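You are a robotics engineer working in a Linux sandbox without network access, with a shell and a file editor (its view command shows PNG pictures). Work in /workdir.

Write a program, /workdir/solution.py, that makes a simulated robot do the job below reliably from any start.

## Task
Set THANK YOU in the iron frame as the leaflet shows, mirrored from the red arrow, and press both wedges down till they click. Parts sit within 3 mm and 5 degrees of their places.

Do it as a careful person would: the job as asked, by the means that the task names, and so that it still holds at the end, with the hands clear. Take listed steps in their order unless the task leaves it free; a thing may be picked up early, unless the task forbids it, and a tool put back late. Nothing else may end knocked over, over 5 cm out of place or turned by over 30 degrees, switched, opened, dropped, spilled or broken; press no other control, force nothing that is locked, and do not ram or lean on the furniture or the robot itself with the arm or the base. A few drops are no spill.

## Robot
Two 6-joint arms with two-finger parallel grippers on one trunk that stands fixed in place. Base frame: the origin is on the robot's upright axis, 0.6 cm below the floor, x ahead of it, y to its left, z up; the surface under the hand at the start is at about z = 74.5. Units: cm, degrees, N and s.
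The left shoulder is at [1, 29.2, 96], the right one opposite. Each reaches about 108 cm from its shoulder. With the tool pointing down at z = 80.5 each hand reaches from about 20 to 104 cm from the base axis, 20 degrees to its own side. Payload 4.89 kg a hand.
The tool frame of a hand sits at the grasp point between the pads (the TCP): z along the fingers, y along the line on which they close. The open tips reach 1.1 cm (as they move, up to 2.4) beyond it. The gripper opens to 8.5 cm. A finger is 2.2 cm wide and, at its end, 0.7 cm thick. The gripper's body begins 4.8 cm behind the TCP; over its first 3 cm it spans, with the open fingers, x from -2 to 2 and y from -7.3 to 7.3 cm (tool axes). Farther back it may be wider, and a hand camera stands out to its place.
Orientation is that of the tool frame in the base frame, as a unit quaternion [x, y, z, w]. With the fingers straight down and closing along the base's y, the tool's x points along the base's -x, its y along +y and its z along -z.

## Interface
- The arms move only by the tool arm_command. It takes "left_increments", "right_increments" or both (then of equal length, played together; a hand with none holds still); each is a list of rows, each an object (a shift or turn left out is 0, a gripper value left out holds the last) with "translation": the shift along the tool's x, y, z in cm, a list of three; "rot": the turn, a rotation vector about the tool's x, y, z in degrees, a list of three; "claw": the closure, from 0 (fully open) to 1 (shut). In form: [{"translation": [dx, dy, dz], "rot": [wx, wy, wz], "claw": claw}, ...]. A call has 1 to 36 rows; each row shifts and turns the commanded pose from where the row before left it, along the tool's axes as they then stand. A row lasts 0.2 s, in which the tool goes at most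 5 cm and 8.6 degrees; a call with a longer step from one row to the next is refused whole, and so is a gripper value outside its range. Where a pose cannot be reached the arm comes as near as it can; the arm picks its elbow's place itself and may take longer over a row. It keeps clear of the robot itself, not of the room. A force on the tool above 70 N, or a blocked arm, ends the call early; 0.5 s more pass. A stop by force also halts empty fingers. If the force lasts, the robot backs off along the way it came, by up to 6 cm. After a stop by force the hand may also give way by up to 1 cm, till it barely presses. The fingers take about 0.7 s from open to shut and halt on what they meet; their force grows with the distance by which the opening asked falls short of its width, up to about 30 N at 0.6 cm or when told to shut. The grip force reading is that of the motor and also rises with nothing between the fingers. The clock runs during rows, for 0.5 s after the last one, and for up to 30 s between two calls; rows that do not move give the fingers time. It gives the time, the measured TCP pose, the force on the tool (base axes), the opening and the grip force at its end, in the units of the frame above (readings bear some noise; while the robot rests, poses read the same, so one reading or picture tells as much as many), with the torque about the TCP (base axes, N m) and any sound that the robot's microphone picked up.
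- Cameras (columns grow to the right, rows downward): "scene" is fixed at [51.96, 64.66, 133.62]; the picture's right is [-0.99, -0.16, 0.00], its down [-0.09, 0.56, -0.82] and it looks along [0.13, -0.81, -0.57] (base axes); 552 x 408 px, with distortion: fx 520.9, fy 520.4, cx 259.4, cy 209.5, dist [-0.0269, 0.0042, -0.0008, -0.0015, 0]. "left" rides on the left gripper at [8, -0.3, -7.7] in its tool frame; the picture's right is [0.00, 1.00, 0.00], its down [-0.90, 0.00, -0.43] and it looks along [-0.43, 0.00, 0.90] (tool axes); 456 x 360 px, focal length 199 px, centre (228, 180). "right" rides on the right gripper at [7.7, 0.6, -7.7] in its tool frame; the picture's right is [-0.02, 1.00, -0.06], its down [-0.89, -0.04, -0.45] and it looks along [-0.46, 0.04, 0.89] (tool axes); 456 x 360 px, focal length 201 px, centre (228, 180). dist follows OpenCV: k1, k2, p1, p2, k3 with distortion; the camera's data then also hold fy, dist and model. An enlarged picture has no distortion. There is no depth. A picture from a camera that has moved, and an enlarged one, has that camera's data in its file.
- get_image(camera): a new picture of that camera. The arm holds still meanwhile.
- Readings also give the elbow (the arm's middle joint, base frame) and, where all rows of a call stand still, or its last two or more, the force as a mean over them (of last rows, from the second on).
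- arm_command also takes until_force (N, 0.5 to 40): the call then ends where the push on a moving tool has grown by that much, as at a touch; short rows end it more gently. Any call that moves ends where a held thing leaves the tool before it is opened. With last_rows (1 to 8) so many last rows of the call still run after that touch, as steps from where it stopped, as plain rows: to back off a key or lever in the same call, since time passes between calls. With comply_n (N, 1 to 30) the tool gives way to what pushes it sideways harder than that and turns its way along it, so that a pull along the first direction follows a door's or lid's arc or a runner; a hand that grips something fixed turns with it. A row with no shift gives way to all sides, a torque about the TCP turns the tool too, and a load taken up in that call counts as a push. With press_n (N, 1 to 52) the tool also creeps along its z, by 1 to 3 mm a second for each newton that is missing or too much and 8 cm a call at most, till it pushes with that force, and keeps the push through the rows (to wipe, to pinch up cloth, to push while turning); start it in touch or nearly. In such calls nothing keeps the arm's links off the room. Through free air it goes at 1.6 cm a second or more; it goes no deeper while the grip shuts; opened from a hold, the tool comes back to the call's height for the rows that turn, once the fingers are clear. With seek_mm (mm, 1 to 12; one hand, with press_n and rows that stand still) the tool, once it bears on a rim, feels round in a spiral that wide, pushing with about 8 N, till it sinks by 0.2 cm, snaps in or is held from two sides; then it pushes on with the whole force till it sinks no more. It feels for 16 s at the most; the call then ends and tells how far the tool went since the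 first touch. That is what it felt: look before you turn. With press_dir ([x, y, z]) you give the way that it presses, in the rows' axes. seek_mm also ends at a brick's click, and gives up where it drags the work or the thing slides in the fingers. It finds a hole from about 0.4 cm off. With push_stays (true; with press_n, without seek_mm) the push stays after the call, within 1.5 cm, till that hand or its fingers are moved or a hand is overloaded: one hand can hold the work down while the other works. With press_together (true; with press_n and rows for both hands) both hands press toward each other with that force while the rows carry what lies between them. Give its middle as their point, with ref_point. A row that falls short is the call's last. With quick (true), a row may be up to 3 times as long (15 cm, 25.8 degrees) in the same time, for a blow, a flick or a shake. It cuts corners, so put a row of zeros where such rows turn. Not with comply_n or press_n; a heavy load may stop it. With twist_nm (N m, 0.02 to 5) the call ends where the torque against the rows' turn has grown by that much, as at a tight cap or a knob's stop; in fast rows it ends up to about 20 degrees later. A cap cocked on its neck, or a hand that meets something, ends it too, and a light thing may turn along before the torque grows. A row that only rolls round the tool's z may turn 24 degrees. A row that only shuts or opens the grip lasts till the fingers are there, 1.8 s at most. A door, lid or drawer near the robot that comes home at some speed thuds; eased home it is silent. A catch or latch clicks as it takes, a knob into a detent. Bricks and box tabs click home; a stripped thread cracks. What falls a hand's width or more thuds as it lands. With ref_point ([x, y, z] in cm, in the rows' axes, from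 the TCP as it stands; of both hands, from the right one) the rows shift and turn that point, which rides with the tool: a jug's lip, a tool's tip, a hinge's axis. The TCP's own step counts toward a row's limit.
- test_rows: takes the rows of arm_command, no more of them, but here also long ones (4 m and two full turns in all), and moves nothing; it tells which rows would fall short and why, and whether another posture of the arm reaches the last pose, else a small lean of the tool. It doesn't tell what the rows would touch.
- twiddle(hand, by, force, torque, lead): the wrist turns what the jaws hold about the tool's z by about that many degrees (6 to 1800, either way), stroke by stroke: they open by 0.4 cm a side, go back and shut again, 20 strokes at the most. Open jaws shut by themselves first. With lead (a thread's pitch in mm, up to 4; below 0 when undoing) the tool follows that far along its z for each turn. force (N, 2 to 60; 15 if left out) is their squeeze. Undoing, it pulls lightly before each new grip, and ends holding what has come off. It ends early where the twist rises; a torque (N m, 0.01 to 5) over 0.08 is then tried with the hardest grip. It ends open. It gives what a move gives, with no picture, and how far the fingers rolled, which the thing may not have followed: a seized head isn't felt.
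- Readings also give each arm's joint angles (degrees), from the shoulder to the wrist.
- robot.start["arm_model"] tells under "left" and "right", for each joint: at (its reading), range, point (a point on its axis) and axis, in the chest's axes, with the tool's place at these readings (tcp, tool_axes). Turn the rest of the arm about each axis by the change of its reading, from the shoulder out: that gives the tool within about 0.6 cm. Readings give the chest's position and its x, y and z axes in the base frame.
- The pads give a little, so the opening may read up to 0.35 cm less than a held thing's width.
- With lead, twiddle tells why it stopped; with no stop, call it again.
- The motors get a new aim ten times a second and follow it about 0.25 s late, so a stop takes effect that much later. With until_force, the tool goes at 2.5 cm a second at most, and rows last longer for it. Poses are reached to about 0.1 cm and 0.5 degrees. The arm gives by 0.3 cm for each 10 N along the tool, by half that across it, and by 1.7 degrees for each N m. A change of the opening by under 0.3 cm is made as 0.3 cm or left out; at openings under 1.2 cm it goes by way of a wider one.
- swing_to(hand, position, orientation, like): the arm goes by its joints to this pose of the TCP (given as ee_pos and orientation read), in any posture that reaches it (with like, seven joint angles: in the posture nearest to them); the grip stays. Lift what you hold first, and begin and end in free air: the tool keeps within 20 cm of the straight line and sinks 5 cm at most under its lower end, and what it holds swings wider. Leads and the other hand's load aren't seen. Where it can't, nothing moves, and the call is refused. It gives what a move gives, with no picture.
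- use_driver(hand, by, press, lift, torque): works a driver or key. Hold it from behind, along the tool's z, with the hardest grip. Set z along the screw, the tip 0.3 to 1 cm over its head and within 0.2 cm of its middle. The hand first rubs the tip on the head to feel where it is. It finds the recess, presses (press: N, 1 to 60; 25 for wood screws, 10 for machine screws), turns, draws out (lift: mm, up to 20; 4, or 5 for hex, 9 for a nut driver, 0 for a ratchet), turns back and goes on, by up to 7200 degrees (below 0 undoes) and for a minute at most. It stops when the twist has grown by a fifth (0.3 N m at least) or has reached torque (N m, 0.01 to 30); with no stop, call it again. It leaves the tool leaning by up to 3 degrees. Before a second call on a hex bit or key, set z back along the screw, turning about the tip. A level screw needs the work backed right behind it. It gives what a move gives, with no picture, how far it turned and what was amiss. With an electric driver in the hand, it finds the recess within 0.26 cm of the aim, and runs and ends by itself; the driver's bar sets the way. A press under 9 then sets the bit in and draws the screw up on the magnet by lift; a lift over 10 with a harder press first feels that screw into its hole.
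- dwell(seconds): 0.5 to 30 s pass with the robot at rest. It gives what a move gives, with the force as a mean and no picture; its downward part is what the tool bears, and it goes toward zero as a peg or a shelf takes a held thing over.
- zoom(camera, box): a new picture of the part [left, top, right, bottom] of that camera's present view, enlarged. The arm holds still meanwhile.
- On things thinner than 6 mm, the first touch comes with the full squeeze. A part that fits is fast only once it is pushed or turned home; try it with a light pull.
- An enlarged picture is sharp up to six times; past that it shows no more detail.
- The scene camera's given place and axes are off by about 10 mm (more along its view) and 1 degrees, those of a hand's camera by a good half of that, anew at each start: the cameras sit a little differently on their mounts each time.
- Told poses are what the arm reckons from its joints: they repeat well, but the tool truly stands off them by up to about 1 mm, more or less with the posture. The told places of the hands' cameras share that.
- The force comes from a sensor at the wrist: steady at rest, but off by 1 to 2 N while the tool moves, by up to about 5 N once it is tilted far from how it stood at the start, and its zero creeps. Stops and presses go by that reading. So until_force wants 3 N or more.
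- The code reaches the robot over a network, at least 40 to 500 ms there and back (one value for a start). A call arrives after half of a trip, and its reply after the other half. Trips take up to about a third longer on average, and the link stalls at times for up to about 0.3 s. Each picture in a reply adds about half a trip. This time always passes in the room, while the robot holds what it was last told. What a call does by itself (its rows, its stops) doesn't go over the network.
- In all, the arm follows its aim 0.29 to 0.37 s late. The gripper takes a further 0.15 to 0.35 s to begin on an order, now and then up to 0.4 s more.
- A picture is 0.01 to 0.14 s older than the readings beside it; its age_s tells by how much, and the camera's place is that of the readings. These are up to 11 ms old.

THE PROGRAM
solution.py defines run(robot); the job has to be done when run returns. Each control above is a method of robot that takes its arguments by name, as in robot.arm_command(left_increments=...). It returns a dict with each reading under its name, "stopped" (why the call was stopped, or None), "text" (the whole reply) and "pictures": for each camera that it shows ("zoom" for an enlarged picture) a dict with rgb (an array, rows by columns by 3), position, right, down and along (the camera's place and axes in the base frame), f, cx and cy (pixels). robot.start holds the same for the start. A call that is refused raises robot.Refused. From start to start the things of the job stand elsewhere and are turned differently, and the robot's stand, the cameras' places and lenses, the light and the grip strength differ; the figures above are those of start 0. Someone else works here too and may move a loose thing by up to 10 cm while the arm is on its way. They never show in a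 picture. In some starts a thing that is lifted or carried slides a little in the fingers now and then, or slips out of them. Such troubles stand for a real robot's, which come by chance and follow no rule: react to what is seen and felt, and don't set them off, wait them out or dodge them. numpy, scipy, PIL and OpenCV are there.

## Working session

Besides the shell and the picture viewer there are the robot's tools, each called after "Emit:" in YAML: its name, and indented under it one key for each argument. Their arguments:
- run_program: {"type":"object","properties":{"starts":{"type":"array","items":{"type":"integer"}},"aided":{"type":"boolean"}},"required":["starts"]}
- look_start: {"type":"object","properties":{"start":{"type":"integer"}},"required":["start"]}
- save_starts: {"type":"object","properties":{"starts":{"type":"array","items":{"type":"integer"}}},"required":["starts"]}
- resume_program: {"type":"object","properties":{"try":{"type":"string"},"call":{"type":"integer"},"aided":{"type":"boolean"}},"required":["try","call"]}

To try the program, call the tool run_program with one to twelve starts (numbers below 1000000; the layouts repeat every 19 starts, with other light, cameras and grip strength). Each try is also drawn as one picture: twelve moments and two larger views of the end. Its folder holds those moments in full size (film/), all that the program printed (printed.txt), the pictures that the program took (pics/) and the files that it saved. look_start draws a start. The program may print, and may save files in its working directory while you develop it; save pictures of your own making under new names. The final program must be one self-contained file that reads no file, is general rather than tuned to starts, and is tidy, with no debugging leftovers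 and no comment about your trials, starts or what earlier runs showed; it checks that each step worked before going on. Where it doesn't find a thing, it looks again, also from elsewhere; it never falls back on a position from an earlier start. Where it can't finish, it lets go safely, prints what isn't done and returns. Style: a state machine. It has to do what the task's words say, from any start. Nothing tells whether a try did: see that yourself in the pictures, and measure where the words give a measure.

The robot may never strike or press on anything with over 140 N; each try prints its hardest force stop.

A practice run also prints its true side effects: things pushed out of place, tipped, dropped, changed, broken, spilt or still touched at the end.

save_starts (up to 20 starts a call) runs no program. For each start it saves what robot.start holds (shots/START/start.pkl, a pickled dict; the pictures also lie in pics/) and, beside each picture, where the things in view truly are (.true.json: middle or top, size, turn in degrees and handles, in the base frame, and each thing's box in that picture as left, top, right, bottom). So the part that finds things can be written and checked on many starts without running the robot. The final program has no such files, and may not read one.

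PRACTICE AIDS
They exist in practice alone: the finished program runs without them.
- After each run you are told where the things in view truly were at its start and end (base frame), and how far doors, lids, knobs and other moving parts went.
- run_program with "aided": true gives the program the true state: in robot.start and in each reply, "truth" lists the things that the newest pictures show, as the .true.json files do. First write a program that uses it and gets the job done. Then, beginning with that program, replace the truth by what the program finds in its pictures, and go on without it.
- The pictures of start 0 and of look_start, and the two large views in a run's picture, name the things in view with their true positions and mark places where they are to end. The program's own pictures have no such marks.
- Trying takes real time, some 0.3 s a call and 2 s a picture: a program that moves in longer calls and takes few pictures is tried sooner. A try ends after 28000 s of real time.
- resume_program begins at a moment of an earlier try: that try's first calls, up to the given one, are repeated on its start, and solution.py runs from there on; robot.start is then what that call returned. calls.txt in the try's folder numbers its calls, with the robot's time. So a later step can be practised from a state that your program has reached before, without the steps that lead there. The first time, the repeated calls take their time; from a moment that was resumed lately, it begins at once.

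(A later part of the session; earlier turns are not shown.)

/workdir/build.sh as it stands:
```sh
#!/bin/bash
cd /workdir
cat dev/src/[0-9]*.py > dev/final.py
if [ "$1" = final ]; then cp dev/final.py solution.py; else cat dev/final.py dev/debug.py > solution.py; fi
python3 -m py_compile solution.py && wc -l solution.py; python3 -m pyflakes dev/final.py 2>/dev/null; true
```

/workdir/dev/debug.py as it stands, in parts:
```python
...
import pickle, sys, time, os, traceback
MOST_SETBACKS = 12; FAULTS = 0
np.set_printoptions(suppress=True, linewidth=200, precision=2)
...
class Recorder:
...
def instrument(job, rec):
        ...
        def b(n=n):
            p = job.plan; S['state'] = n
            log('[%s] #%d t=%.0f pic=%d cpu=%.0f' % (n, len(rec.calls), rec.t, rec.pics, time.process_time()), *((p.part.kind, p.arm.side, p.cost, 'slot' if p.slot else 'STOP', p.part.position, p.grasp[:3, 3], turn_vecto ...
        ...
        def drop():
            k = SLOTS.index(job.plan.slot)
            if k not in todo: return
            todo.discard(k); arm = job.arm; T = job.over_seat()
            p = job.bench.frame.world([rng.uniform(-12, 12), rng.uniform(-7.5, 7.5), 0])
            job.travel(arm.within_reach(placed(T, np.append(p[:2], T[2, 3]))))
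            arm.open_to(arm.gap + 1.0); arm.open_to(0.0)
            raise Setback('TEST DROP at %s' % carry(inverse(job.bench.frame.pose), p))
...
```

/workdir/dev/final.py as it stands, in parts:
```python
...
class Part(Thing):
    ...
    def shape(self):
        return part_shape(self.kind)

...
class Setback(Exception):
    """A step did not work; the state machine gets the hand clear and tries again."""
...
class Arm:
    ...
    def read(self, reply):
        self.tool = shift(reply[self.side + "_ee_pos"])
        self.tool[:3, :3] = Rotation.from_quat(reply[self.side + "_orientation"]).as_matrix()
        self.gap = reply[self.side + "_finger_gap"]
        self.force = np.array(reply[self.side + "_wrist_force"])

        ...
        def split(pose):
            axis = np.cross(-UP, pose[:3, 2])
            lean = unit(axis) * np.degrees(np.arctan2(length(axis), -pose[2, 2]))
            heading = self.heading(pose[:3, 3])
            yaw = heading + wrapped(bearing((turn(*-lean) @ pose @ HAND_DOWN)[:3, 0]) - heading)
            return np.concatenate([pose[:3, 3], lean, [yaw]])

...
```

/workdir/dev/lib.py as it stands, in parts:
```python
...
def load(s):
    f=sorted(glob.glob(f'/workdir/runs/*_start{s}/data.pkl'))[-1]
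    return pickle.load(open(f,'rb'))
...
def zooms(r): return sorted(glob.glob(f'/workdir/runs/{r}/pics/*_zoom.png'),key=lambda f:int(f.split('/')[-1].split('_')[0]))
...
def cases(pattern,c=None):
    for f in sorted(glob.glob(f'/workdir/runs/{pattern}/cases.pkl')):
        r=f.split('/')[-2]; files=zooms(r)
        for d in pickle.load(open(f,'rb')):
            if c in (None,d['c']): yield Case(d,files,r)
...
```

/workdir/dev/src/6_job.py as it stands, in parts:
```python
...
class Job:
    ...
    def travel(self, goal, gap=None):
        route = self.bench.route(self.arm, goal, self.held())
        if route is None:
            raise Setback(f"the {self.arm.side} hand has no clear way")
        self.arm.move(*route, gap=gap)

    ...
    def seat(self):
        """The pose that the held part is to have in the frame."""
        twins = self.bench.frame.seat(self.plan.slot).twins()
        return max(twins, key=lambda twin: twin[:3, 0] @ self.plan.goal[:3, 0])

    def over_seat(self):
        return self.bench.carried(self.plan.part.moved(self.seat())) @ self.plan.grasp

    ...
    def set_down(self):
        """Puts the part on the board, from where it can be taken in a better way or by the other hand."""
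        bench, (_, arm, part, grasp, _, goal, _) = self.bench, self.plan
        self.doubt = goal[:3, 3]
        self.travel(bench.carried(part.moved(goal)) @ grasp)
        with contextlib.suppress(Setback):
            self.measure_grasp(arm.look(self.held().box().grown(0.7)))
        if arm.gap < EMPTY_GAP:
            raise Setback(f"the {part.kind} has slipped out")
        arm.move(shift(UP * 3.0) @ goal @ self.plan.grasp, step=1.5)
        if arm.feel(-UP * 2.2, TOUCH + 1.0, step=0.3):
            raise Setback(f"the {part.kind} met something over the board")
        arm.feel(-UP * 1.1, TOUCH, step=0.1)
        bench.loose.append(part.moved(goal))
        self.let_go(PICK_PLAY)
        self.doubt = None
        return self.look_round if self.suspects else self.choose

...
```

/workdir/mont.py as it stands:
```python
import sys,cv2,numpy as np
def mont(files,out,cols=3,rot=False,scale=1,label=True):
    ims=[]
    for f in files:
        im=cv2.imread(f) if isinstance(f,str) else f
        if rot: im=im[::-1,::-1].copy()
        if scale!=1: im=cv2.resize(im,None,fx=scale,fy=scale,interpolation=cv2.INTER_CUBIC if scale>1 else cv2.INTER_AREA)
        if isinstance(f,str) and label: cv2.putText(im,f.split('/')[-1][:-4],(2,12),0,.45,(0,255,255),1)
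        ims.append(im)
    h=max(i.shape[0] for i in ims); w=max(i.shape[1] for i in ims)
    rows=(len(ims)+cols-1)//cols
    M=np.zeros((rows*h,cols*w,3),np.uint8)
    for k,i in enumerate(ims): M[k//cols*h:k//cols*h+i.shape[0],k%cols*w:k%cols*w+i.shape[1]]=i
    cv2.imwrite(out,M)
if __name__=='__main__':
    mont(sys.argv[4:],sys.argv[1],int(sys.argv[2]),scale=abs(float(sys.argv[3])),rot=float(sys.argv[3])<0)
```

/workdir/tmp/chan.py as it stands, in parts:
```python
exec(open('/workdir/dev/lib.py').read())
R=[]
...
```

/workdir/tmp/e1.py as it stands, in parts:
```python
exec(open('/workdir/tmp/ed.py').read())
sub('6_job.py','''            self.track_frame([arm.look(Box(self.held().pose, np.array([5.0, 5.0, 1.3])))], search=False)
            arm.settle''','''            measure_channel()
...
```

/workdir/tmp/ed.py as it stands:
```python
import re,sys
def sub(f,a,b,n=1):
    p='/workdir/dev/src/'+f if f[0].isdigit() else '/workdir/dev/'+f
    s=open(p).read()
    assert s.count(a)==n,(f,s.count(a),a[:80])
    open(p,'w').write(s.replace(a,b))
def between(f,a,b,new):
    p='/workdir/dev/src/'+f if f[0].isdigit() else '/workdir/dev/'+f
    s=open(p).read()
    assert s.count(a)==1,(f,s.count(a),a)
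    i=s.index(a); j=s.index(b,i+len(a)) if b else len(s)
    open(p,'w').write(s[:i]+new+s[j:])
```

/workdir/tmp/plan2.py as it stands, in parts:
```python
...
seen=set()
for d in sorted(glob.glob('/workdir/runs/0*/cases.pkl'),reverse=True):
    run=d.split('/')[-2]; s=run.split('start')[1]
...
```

View /workdir/tmp/o.png

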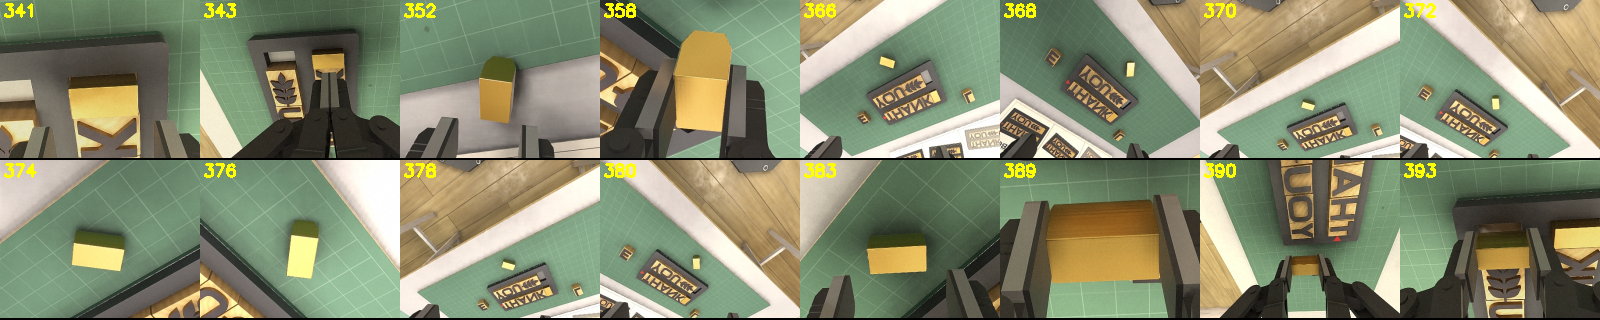

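View /workdir/tmp/o2.png

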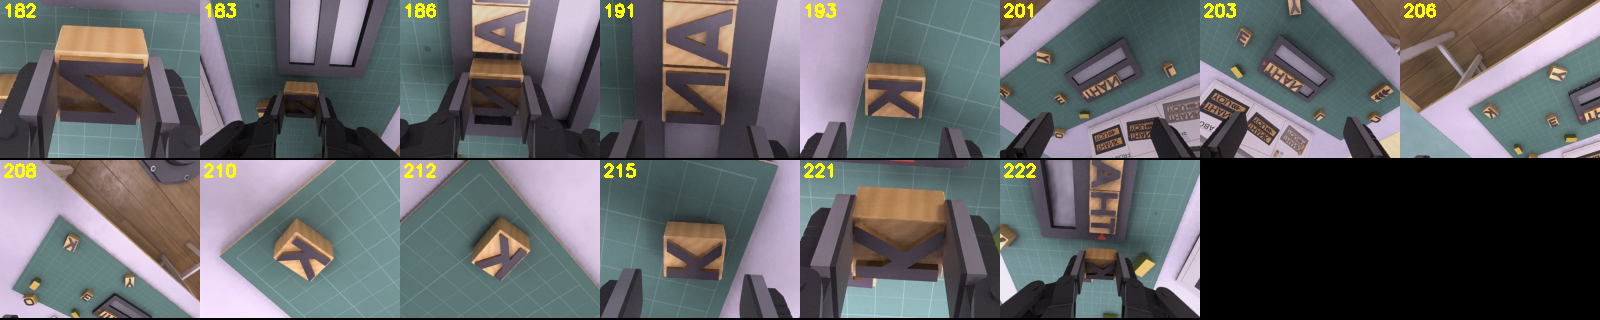

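```bash
cd /workdir; python3 - <<'E'
exec(open('tmp/ed.py').read())
sub('6_job.py','''f"the {part.kind} met something over the board"''','''f"the {part.kind} met something or slipped on its way down"''')
sub('debug.py','''            todo.discard(k); arm = job.arm; T = job.over_seat()
''','''            todo.discard(k); arm = job.arm; T = job.over_seat()
            if len(todo) % 2 == 0:
                job.travel(T); job.doubt = job.seat()[:3, 3]; raise Setback('TEST SETBACK WHILE HOLDING')
''')
sub('debug.py','FAULTS = 0','FAULTS = 3')
E
./build.sh; cp dev/final.py dev/versions/v034.py; awk 'length>120{print FILENAME": "FNR": "length}' dev/final.py
```

```text
1902 solution.py
```

Emit:
run_program:
  starts: [50,43,42,46,54,40]

```text
start 50: the program ran to its end; ended at 1209 s after 553 calls; force stops 0; side effects: none; picture: runs/034_start50/film.png
truly, at the start (base frame, cm): letter t block middle [58.3, 3.8, 75.7], turned -16.0 degrees; letter h block middle [75.7, -1.5, 75.7], turned 4.0 degrees; letter a block middle [81.4, 6.8, 75.7], turned 63.0 degrees; letter n block middle [53.2, -49.1, 75.7], turned -156.0 degrees; letter k block middle [57.9, -5.1, 75.7], turned -157.0 degrees; letter y block middle [52.9, -42.3, 75.7], turned -135.0 degrees; letter o block middle [70.3, -58.9, 75.0], turned -179.0 degrees; letter u block middle [82.8, -16.4, 75.6], turned 136.0 degrees; sprig block middle [50.3, -20.0, 75.6], turned -74.0 degrees; brass wedge middle [80.1, -33.8, 74.7], turned 2.0 degrees; brass wedge middle [78.8, -26.6, 75.6], turned 9.0 degrees; letter e block middle [62.9, -35.0, 75.9], turned -106.0 degrees; iron type frame middle [66.7, -19.9, 75.4], turned -104.0 degrees; green project board middle [66.3, -19.8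, 74.2], turned -104.0 degrees; letter l block middle [78.1, -6.7, 75.9], turned -99.0 degrees
truly, at the end (base frame, cm): letter t block middle [67.6, -27.2, 76.2], turned -104.0 degrees; letter h block middle [68.2, -24.8, 76.2], turned -104.0 degrees; letter a block middle [68.9, -21.9, 76.2], turned -105.0 degrees; letter n block middle [69.8, -18.9, 76.2], turned 76.0 degrees; letter k block middle [70.4, -16.1, 76.2], turned -104.0 degrees; letter y block middle [62.6, -25.8, 76.2], turned -104.0 degrees; letter o block middle [63.2, -23.0, 76.2], turned 76.0 degrees; letter u block middle [64.0, -20.0, 76.2], turned -104.0 degrees; sprig block middle [65.0, -16.1, 76.2], turned -105.0 degrees; brass wedge middle [65.9, -12.7, 76.1], turned -104.0 degrees; brass wedge middle [71.0, -14.0, 76.1], turned -105.0 degrees
Setback in bring: TEST SETBACK WHILE HOLDING
Setback in check_seat: the K does not seem to sit in its place
Setback in bring: TEST DROP at [-8.67 -3.51  0.  ]
Setback in bring: TEST SETBACK WHILE HOLDING
Setback in pick: the wedge does not lie as it did
Setback in bring: stopped in row 4 (right hand): the held thing left the tool; the commanded pose is now the measured one
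THANK YOU is set, and both wedges have clicked.

start 43: the program ran to its end; ended at 1118 s after 509 calls; force stops 0; side effects: none; picture: runs/034_start43/film.png
truly, at the start (base frame, cm): letter t block middle [35.7, -68.8, 75.0], turned -60.0 degrees; letter h block middle [39.3, -63.2, 75.0], turned 5.0 degrees; letter a block middle [52.0, -15.8, 75.0], turned 122.0 degrees; letter n block middle [51.3, -60.9, 75.0], turned -53.0 degrees; letter k block middle [72.8, -24.7, 75.0], turned 127.0 degrees; letter y block middle [33.4, -61.4, 75.0], turned 12.0 degrees; letter o block middle [55.6, -55.1, 75.0], turned 158.0 degrees; letter u block middle [58.3, -14.0, 75.0], turned 56.0 degrees; sprig block middle [72.4, -17.1, 75.0], turned 24.0 degrees; brass wedge middle [35.0, -35.7, 74.0], turned -41.0 degrees; brass wedge middle [34.7, -50.2, 74.9], turned 88.0 degrees; letter e block middle [43.5, -53.2, 74.9], turned -123.0 degrees; iron type frame middle [51.5, -39.8, 74.6], turned -121.0 degrees; green project board middle [51.1, -39.5, 73.5], turned -121.0 degrees; greeting leaflet middle [78.0, -47.7, 86.3], turned -119.0 degrees; letter l block middle [65.9, -30.2, 75.0], turned -116.0 degrees
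truly, at the end (base frame, cm): letter t block middle [50.4, -47.0, 75.5], turned -121.0 degrees; letter h block middle [51.7, -44.8, 75.5], turned -121.0 degrees; letter a block middle [53.2, -42.3, 75.5], turned -121.0 degrees; letter n block middle [54.8, -39.5, 75.5], turned 59.0 degrees; letter k block middle [56.3, -37.0, 75.5], turned -121.0 degrees; letter y block middle [45.9, -44.2, 75.5], turned -121.0 degrees; letter o block middle [47.3, -41.6, 75.5], turned 59.0 degrees; letter u block middle [48.9, -38.9, 75.5], turned -121.0 degrees; sprig block middle [51.0, -35.4, 75.5], turned -121.0 degrees; brass wedge middle [52.8, -32.3, 75.4], turned 60.0 degrees; brass wedge middle [57.5, -35.0, 75.4], turned -120.0 degrees; letter e block middle [43.5, -53.2, 74.9], turned -123.0 degrees; iron type frame middle [51.6, -39.7, 74.6], turned -121.0 degrees; green project board middle [51.1, -39.5, 73.5], turned -121.0 degrees
Setback in bring: TEST SETBACK WHILE HOLDING
Setback in bring: stopped in row 9 (right hand): the held thing left the tool; the commanded pose is now the measured one
Setback in bring: TEST DROP at [ 7.99 -1.81  0.  ]
Setback in pick: the sprig does not lie as it did
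Setback in pick: the wedge does not lie as it did
Setback in bring: TEST SETBACK WHILE HOLDING
THANK YOU is set, and both wedges have clicked.

start 42: the program ran to its end; ended at 1031 s after 529 calls; force stops 0; side effects: none; picture: runs/034_start42/film.png
truly, at the start (base frame, cm): letter t block middle [61.2, -29.5, 75.6], turned 116.0 degrees; letter h block middle [76.4, 35.4, 75.6], turned 178.0 degrees; letter a block middle [75.5, -31.1, 75.6], turned 136.0 degrees; letter n block middle [54.7, 5.3, 75.6], turned -97.0 degrees; letter k block middle [80.8, -1.7, 75.2], turned -33.0 degrees; letter y block middle [81.8, 14.6, 75.2], turned -100.0 degrees; letter o block middle [61.1, -20.2, 75.6], turned 45.0 degrees; letter u block middle [50.2, 14.5, 74.8], turned 129.0 degrees; sprig block middle [58.9, 30.7, 75.6], turned 161.0 degrees; brass wedge middle [52.5, -2.9, 75.5], turned 1.0 degrees; brass wedge middle [81.0, -8.9, 74.6], turned -14.0 degrees; iron type frame middle [66.2, 4.9, 75.2], turned -93.0 degrees; green project board middle [65.8, 4.9, 74.1], turned -93.0 degrees; letter e block middle [65.3, -11.4, 75.6], turned -95.0 degrees; letter l block middle [74.7, 20.7, 75.6], turned -88.0 degrees
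truly, at the end (base frame, cm): letter t block middle [68.4, -1.9, 76.1], turned -94.0 degrees; letter h block middle [68.6, 0.5, 76.1], turned 86.0 degrees; letter a block middle [68.8, 3.4, 76.1], turned -94.0 degrees; letter n block middle [69.0, 6.5, 76.1], turned 87.0 degrees; letter k block middle [69.2, 9.4, 76.1], turned -94.0 degrees; letter y block middle [63.2, -1.5, 76.1], turned -94.0 degrees; letter o block middle [63.4, 1.4, 76.1], turned -94.0 degrees; letter u block middle [63.6, 4.4, 76.1], turned -95.0 degrees; sprig block middle [63.8, 8.4, 76.1], turned -95.0 degrees; brass wedge middle [69.3, 11.6, 76.0], turned -95.0 degrees; brass wedge middle [64.1, 12.0, 76.0], turned -94.0 degrees
Setback in bring: TEST SETBACK WHILE HOLDING
Setback in bring: stopped in row 11 (left hand): the held thing left the tool; the commanded pose is now the measured one
Setback in pick: the U does not lie as it did
Setback in bring: TEST DROP at [ 7.69 -0.18  0.  ]
Setback in bring: TEST SETBACK WHILE HOLDING
THANK YOU is set, and both wedges have clicked.

start 46: the program ran to its end; ended at 982 s after 483 calls; force stops 0; side effects: none; picture: runs/034_start46/film.png
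truly, at the start (base frame, cm): letter t block middle [77.9, 29.6, 75.9], turned 77.0 degrees; letter h block middle [62.7, 1.4, 75.9], turned 98.0 degrees; letter a block middle [56.4, -12.0, 75.9], turned -175.0 degrees; letter n block middle [53.0, -21.2, 75.9], turned -174.0 degrees; letter k block middle [72.8, -26.6, 75.9], turned 153.0 degrees; letter y block middle [62.8, -26.4, 75.9], turned -116.0 degrees; letter o block middle [73.1, 23.6, 75.9], turned -147.0 degrees; letter u block middle [90.9, 5.4, 75.8], turned 36.0 degrees; sprig block middle [72.3, 32.0, 75.9], turned 101.0 degrees; brass wedge middle [82.1, -16.0, 75.8], turned -7.0 degrees; brass wedge middle [77.3, -37.9, 75.5], turned 24.0 degrees; letter e block middle [70.1, -16.0, 75.9], turned -106.0 degrees; letter l block middle [85.3, 11.8, 76.0], turned -99.0 degrees; iron type frame middle [73.9, -1.1, 75.6], turned -104.0 degrees; green project board middle [73.4, -1.0, 74.4], turned -104.0 degrees
truly, at the end (base frame, cm): letter t block middle [74.8, -8.6, 76.4], turned -104.0 degrees; letter h block middle [75.5, -6.0, 76.4], turned -104.0 degrees; letter a block middle [76.2, -3.1, 76.4], turned -104.0 degrees; letter n block middle [77.1, 0.0, 76.4], turned 76.0 degrees; letter k block middle [77.8, 2.9, 76.4], turned -104.0 degrees; letter y block middle [69.5, -7.1, 76.4], turned -104.0 degrees; letter o block middle [70.3, -4.2, 76.4], turned 76.0 degrees; letter u block middle [71.1, -1.2, 76.4], turned -104.0 degrees; sprig block middle [72.1, 2.9, 76.4], turned -104.0 degrees; brass wedge middle [78.4, 5.2, 76.3], turned -105.0 degrees; brass wedge middle [73.0, 6.6, 76.3], turned 76.0 degrees
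Setback in bring: TEST SETBACK WHILE HOLDING
Setback in bring: TEST DROP at [-3.41 -2.99 -0.  ]
Setback in bring: TEST SETBACK WHILE HOLDING
THANK YOU is set, and both wedges have clicked.

start 54: the program ran to its end; ended at 904 s after 448 calls; force stops 0; side effects: none; picture: runs/034_start54/film.png
truly, at the start (base frame, cm): letter t block middle [93.8, -12.1, 76.2], turned 58.0 degrees; letter h block middle [84.9, 46.6, 76.6], turned 137.0 degrees; letter a block middle [62.6, -6.3, 76.5], turned 140.0 degrees; letter n block middle [58.7, 42.6, 76.4], turned -50.0 degrees; letter k block middle [79.4, -20.2, 76.3], turned -146.0 degrees; letter y block middle [59.2, 32.7, 76.3], turned 157.0 degrees; letter o block middle [87.2, 13.6, 76.6], turned 120.0 degrees; letter u block middle [76.9, 51.6, 76.4], turned -55.0 degrees; sprig block middle [64.2, 18.8, 76.6], turned -166.0 degrees; brass wedge middle [86.5, 19.2, 76.5], turned 89.0 degrees; brass wedge middle [86.4, -5.3, 76.5], turned 145.0 degrees; iron type frame middle [76.3, 15.8, 76.2], turned -86.0 degrees; green project board middle [75.8, 15.8, 75.0], turned -86.0 degrees; letter l block middle [82.7, 32.2, 76.6], turned -81.0 degrees; letter e block middle [77.3, 0.0, 76.6], turned -88.0 degrees
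truly, at the end (base frame, cm): letter t block middle [79.5, 9.0, 77.1], turned -86.0 degrees; letter h block middle [79.3, 11.6, 77.1], turned 94.0 degrees; letter a block middle [79.1, 14.7, 77.1], turned -86.0 degrees; letter n block middle [78.9, 17.9, 77.1], turned -86.0 degrees; letter k block middle [78.8, 21.0, 77.1], turned -86.0 degrees; letter y block middle [73.9, 8.7, 77.1], turned -86.0 degrees; letter o block middle [73.8, 11.7, 77.1], turned 94.0 degrees; letter u block middle [73.5, 14.9, 77.1], turned -86.0 degrees; sprig block middle [73.2, 19.1, 77.1], turned -86.0 degrees; brass wedge middle [78.6, 23.4, 77.0], turned 93.0 degrees; brass wedge middle [73.0, 23.0, 77.0], turned 93.0 degrees
Setback in bring: TEST SETBACK WHILE HOLDING
Setback in bring: TEST DROP at [-11.97   3.23  -0.  ]
Setback in bring: TEST SETBACK WHILE HOLDING
THANK YOU is set, and both wedges have clicked.

start 40: the program ran to its end; ended at 1203 s after 587 calls; force stops 0; side effects: none; picture: runs/034_start40/film.png
truly, at the start (base frame, cm): letter t block middle [54.4, -5.3, 76.6], turned -65.0 degrees; letter h block middle [50.4, 5.5, 76.3], turned -75.0 degrees; letter a block middle [73.5, 23.8, 76.6], turned 44.0 degrees; letter n block middle [62.2, -24.0, 76.6], turned 111.0 degrees; letter k block middle [59.1, 28.7, 76.6], turned 15.0 degrees; letter y block middle [52.2, -19.7, 76.6], turned 43.0 degrees; letter o block middle [78.6, -18.8, 76.4], turned 144.0 degrees; letter u block middle [66.3, 33.1, 76.2], turned -94.0 degrees; sprig block middle [61.5, 17.1, 76.6], turned 96.0 degrees; brass wedge middle [80.0, -5.2, 76.3], turned 62.0 degrees; brass wedge middle [52.8, 2.1, 76.5], turned -10.0 degrees; letter e block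 middle [64.2, -17.8, 76.6], turned -98.0 degrees; iron type frame middle [65.7, -2.4, 76.2], turned -96.0 degrees; green project board middle [65.2, -2.3, 75.0], turned -96.0 degrees; letter l block middle [74.8, 12.3, 76.5], turned -91.0 degrees; beech feed block middle [69.5, 72.8, 77.1], turned -134.0 degrees
truly, at the end (base frame, cm): letter t block middle [67.9, -9.7, 77.1], turned -95.0 degrees; letter h block middle [68.1, -7.0, 77.1], turned -95.0 degrees; letter a block middle [68.3, -4.0, 77.1], turned -95.0 degrees; letter n block middle [68.7, -0.7, 77.1], turned 85.0 degrees; letter k block middle [68.9, 2.4, 77.1], turned -95.0 degrees; letter y block middle [62.3, -9.1, 77.1], turned -95.0 degrees; letter o block middle [62.6, -6.1, 77.1], turned 85.0 degrees; letter u block middle [62.8, -2.9, 77.1], turned -95.0 degrees; sprig block middle [63.2, 1.4, 77.1], turned -95.0 degrees; brass wedge middle [63.5, 5.2, 77.0], turned 86.0 degrees; brass wedge middle [69.1, 4.7, 77.0], turned -95.0 degrees
Setback in bring: TEST SETBACK WHILE HOLDING
Setback in bring: TEST DROP at [-10.2    6.92   0.  ]
Setback in pick: the Y does not lie as it did
Setback in bring: TEST SETBACK WHILE HOLDING
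Setback in set_down: stopped in row 10 (right hand): the held thing left the tool; the commanded pose is now the measured one
Setback in pick: stopped in row 6 (left hand): the held thing left the tool; the commanded pose is now the measured one
THANK YOU is set, and both wedges have clicked.
```

```bash
cd /workdir; ./build.sh final; grep -n -B17 -A14 "does not seem" runs/034_start50/log.txt | cut -c1-170; cat > tmp/leaf.py <<'E'
exec(open('/workdir/dev/lib.py').read())
seen={}
for d in sorted(glob.glob('/workdir/runs/0*/cases.pkl'),reverse=True): pass
sift=cv2.SIFT_create()
runs=[d.split('/')[-1] for d in sorted(glob.glob('/workdir/runs/03[01]_start*'))]
def best(r):
    out=[]
    for f in zooms(r)[14:24]:
        j=json.load(open(f[:-3]+'json')); out.append((j['along'][2],f))
    return [cv2.resize(cv2.imread(f),None,fx=2,fy=2,interpolation=cv2.INTER_CUBIC) for _,f in sorted(out)[-2:]]
ref=best(runs[0])[0]; k0,d0=sift.detectAndCompute(ref,None); cv2.imwrite('tmp/ref.png',ref)
ims=[]; pts=[]
for r in runs:
    opts=[]
    for im in best(r):
        k,d=sift.detectAndCompute(im,None); m=[a for a,b in cv2.BFMatcher().knnMatch(d,d0,2) if a.distance<.75*b.distance]
        if len(m)<8: continue
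        q=np.float32([k0[a.trainIdx].pt for a in m])
        H,ok=cv2.findHomography(np.float32([k[a.queryIdx].pt for a in m]),q,cv2.RANSAC,3)
        opts.append((ok.sum(),cv2.warpPerspective(im,H,ref.shape[1::-1]),q[ok[:,0]>0]))
    o=max(opts,key=lambda o:o[0]); ims.append((r,o[1]))
    if r!=runs[0]: pts.append(o[2])
lo,hi=np.percentile(np.vstack(pts),(0.5,99.5),axis=0).astype(int)
T=[]
for r,im in ims:
    t=cv2.resize(im[max(lo[1]-15,0):hi[1]+15,max(lo[0]-15,0):hi[0]+15],(380,290),interpolation=cv2.INTER_AREA)[::-1,::-1].copy(); cv2.putText(t,r[-2:],(3,20),0,.7,(0,0,255),2); T.append(t)
T.append(T[0]*0)
cv2.imwrite('tmp/o.png',np.vstack([np.hstack(T[i:i+5]) for i in range(0,20,5)]))
E
python3 tmp/leaf.py
```

```text
1803 solution.py
110-    grasp change [-0.05 -0.03  0.12] [-0.   -0.02 -0.07] gap 3.23/3.23
111-    frame q 0.894 moved [-0.01 -0.   -0.05] -0.021 pic 79
112-[insert] #219 t=489 pic=79 cpu=38
113-    feel False way 1.60 went 1.53 F [ 0.2 -0.2  0.4] [-0.6   0.03  1.28]
114-    frame q 0.877 moved [-0.02  0.   -0.  ] -0.031 pic 80
115-    settle 5 [ 0.01  0.05 -0.04] [-0.04 -0.34  0.13]
116-    feel True way 1.21 went 0.45 F [0.2 0.3 0.2] [-0.56  0.02  0.9 ]
117-    feel True way 0.76 went 0.03 F [ 0.2 -0.2  0.1] [-0.56  0.02  0.87]
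118-      press 6.000 [70.75, -14.65, 78.52] [-0.8, -0.3, 4.4]
119-      #230 {'the right tool went since the first touch': [-0.05, 0.21, -0.01]}
120-    frame q 0.908 moved [ 0.09 -0.04  0.01] 0.134 pic 81
121-    feel True way 0.90 went 0.21 F [-3.1 -1.5  2.8] [-0.66 -0.02  0.03]
122-    feel True way 0.69 went 0.07 F [-0.5 -0.3  2.9] [-0.6  -0.01  0.02]
123-    feel True way 0.63 went 0.17 F [-1.9 -2.6  3.8] [-0.43 -0.01  0.01]
124-[check_seat] #237 t=536 pic=81 cpu=38
125-    mismatch rate K 0.058 q 0.793 pic 82 in frame [-5.18  2.59 -0.01]
126-    seated K False [-0.45 -0.04 -0.01] [-0.   -0.   -0.61]
127:PRINT Setback in check_seat: the K does not seem to sit in its place
128-[recover] #238 t=536 pic=82 cpu=38
129-[look_round] #239 t=538 pic=82 cpu=38
130-    frame q 0.771 moved [ 0.04 -0.02  0.  ] 0.029 pic 84
131-    recognise 2 K 0.046 0.263 [ 70.46 -15.68  76.08] tilt 0 pic 88
132-    seated K False [-0.42  0.   -0.07] [-0.   -0.   -0.48]
133-[pick] #251 t=561 pic=88 cpu=43 K right 5.399 slot [ 70.46 -15.68  76.08] [-0.55  0.    2.49] [  -0.   -0. -180.]
134-    mismatch rate K 0.073 q 0.828 pic 89 in frame [-5.13  2.63 -0.02]
135-    feel False way 2.63 went 2.68 F [0.2 0.5 0.3] 
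136-[bring] #257 t=578 pic=89 cpu=43
137-    carry 1 stations; load in board [[-5.1, 3.1, 6.2], [-9.9, 3.1, 6.1]] half [34.03 14.77  0.39]
138-    mismatch measure_grasp K 0.046 q 0.869 pic 90 in frame [-10.02   2.57   4.35]
139-    grasp change [ 0.01 -0.01  0.03] [ 0.   -0.02 -0.08] gap 3.23/3.23
140-    frame q 0.892 moved [-0.06  0.01  0.01] -0.006 pic 91
141-[insert] #260 t=580 pic=91 cpu=43
```

View /workdir/tmp/o.png

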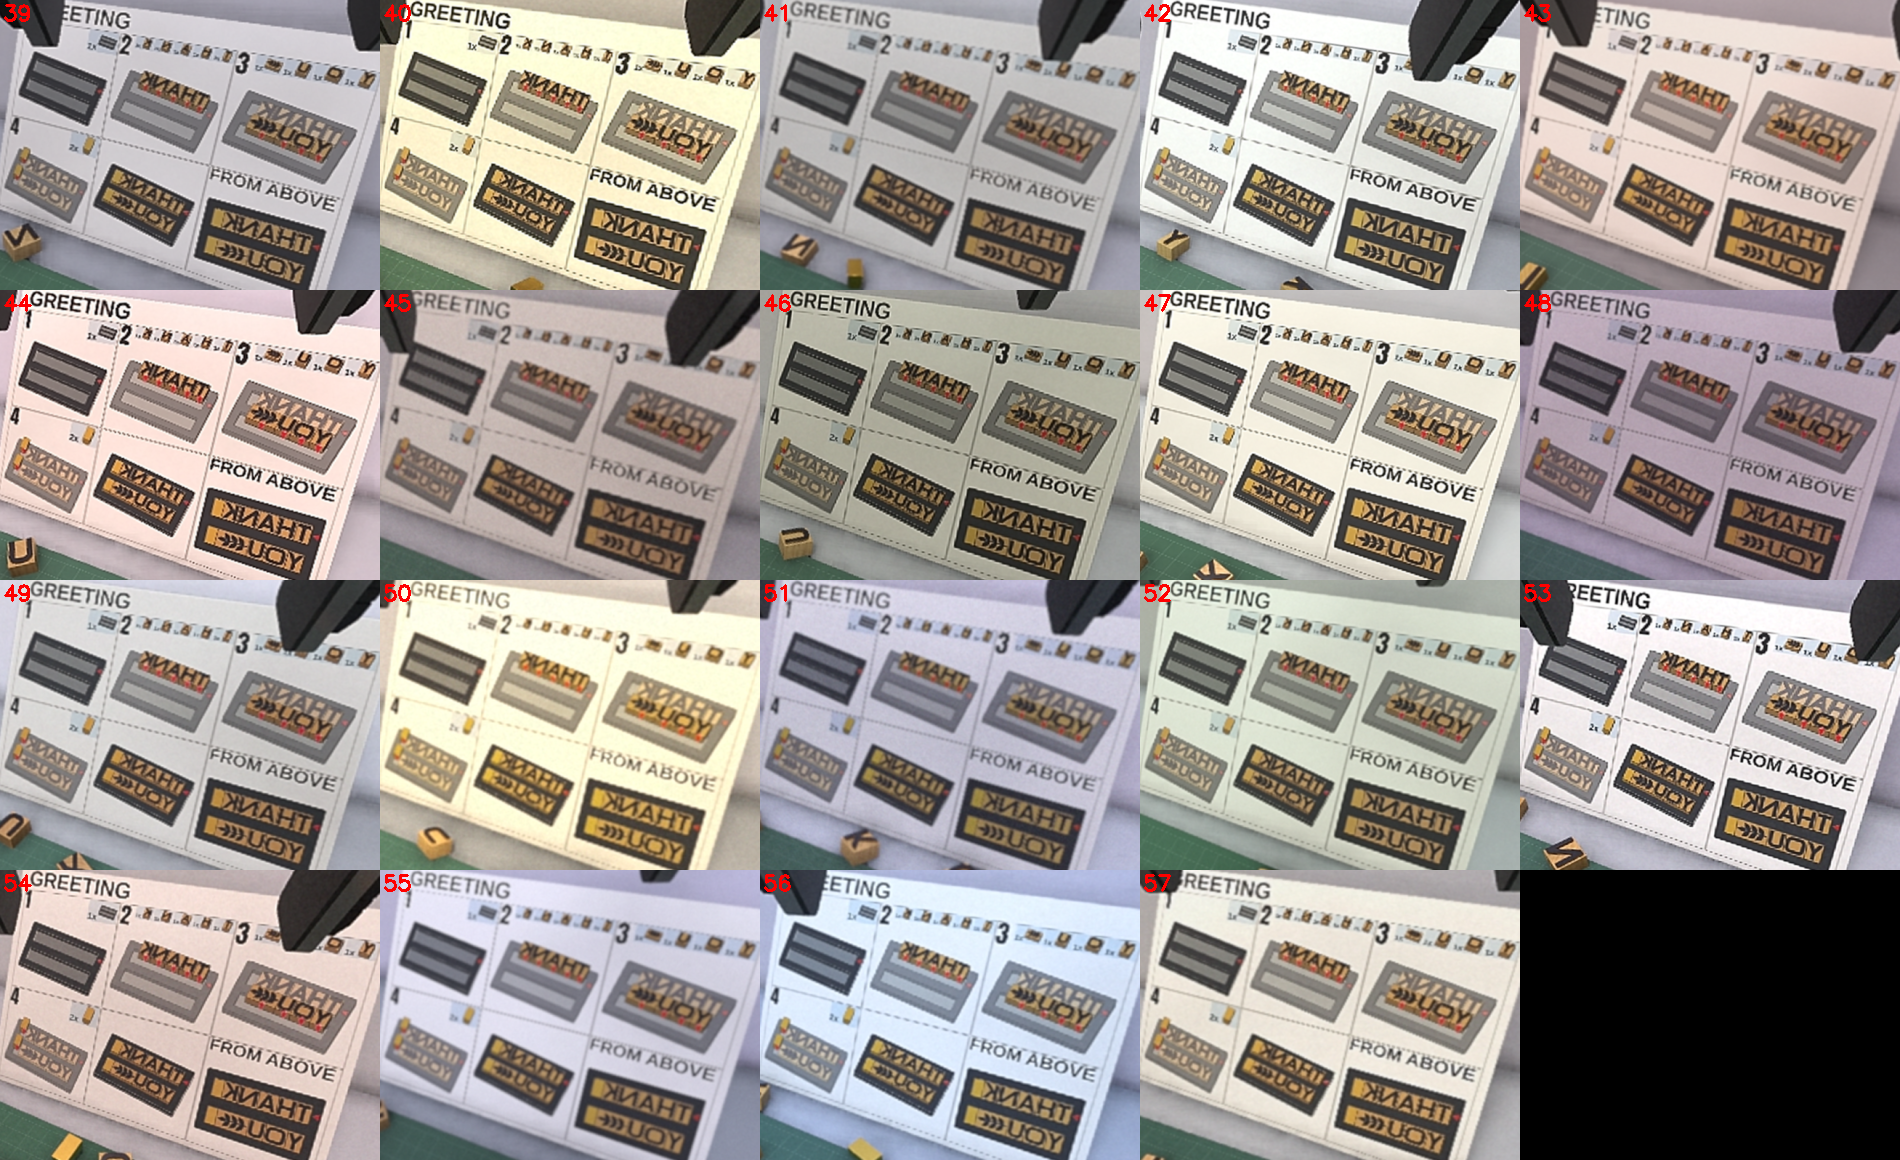

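```bash
cd /workdir; ./build.sh final; cp solution.py dev/versions/v035.py; grep -c "FAULTS\|TEST\|pickle\|truth\| open(" solution.py; tail -5 solution.py
```

```text
1803 solution.py
0
        self.use(None)


def run(robot):
    Job(robot).run()
```

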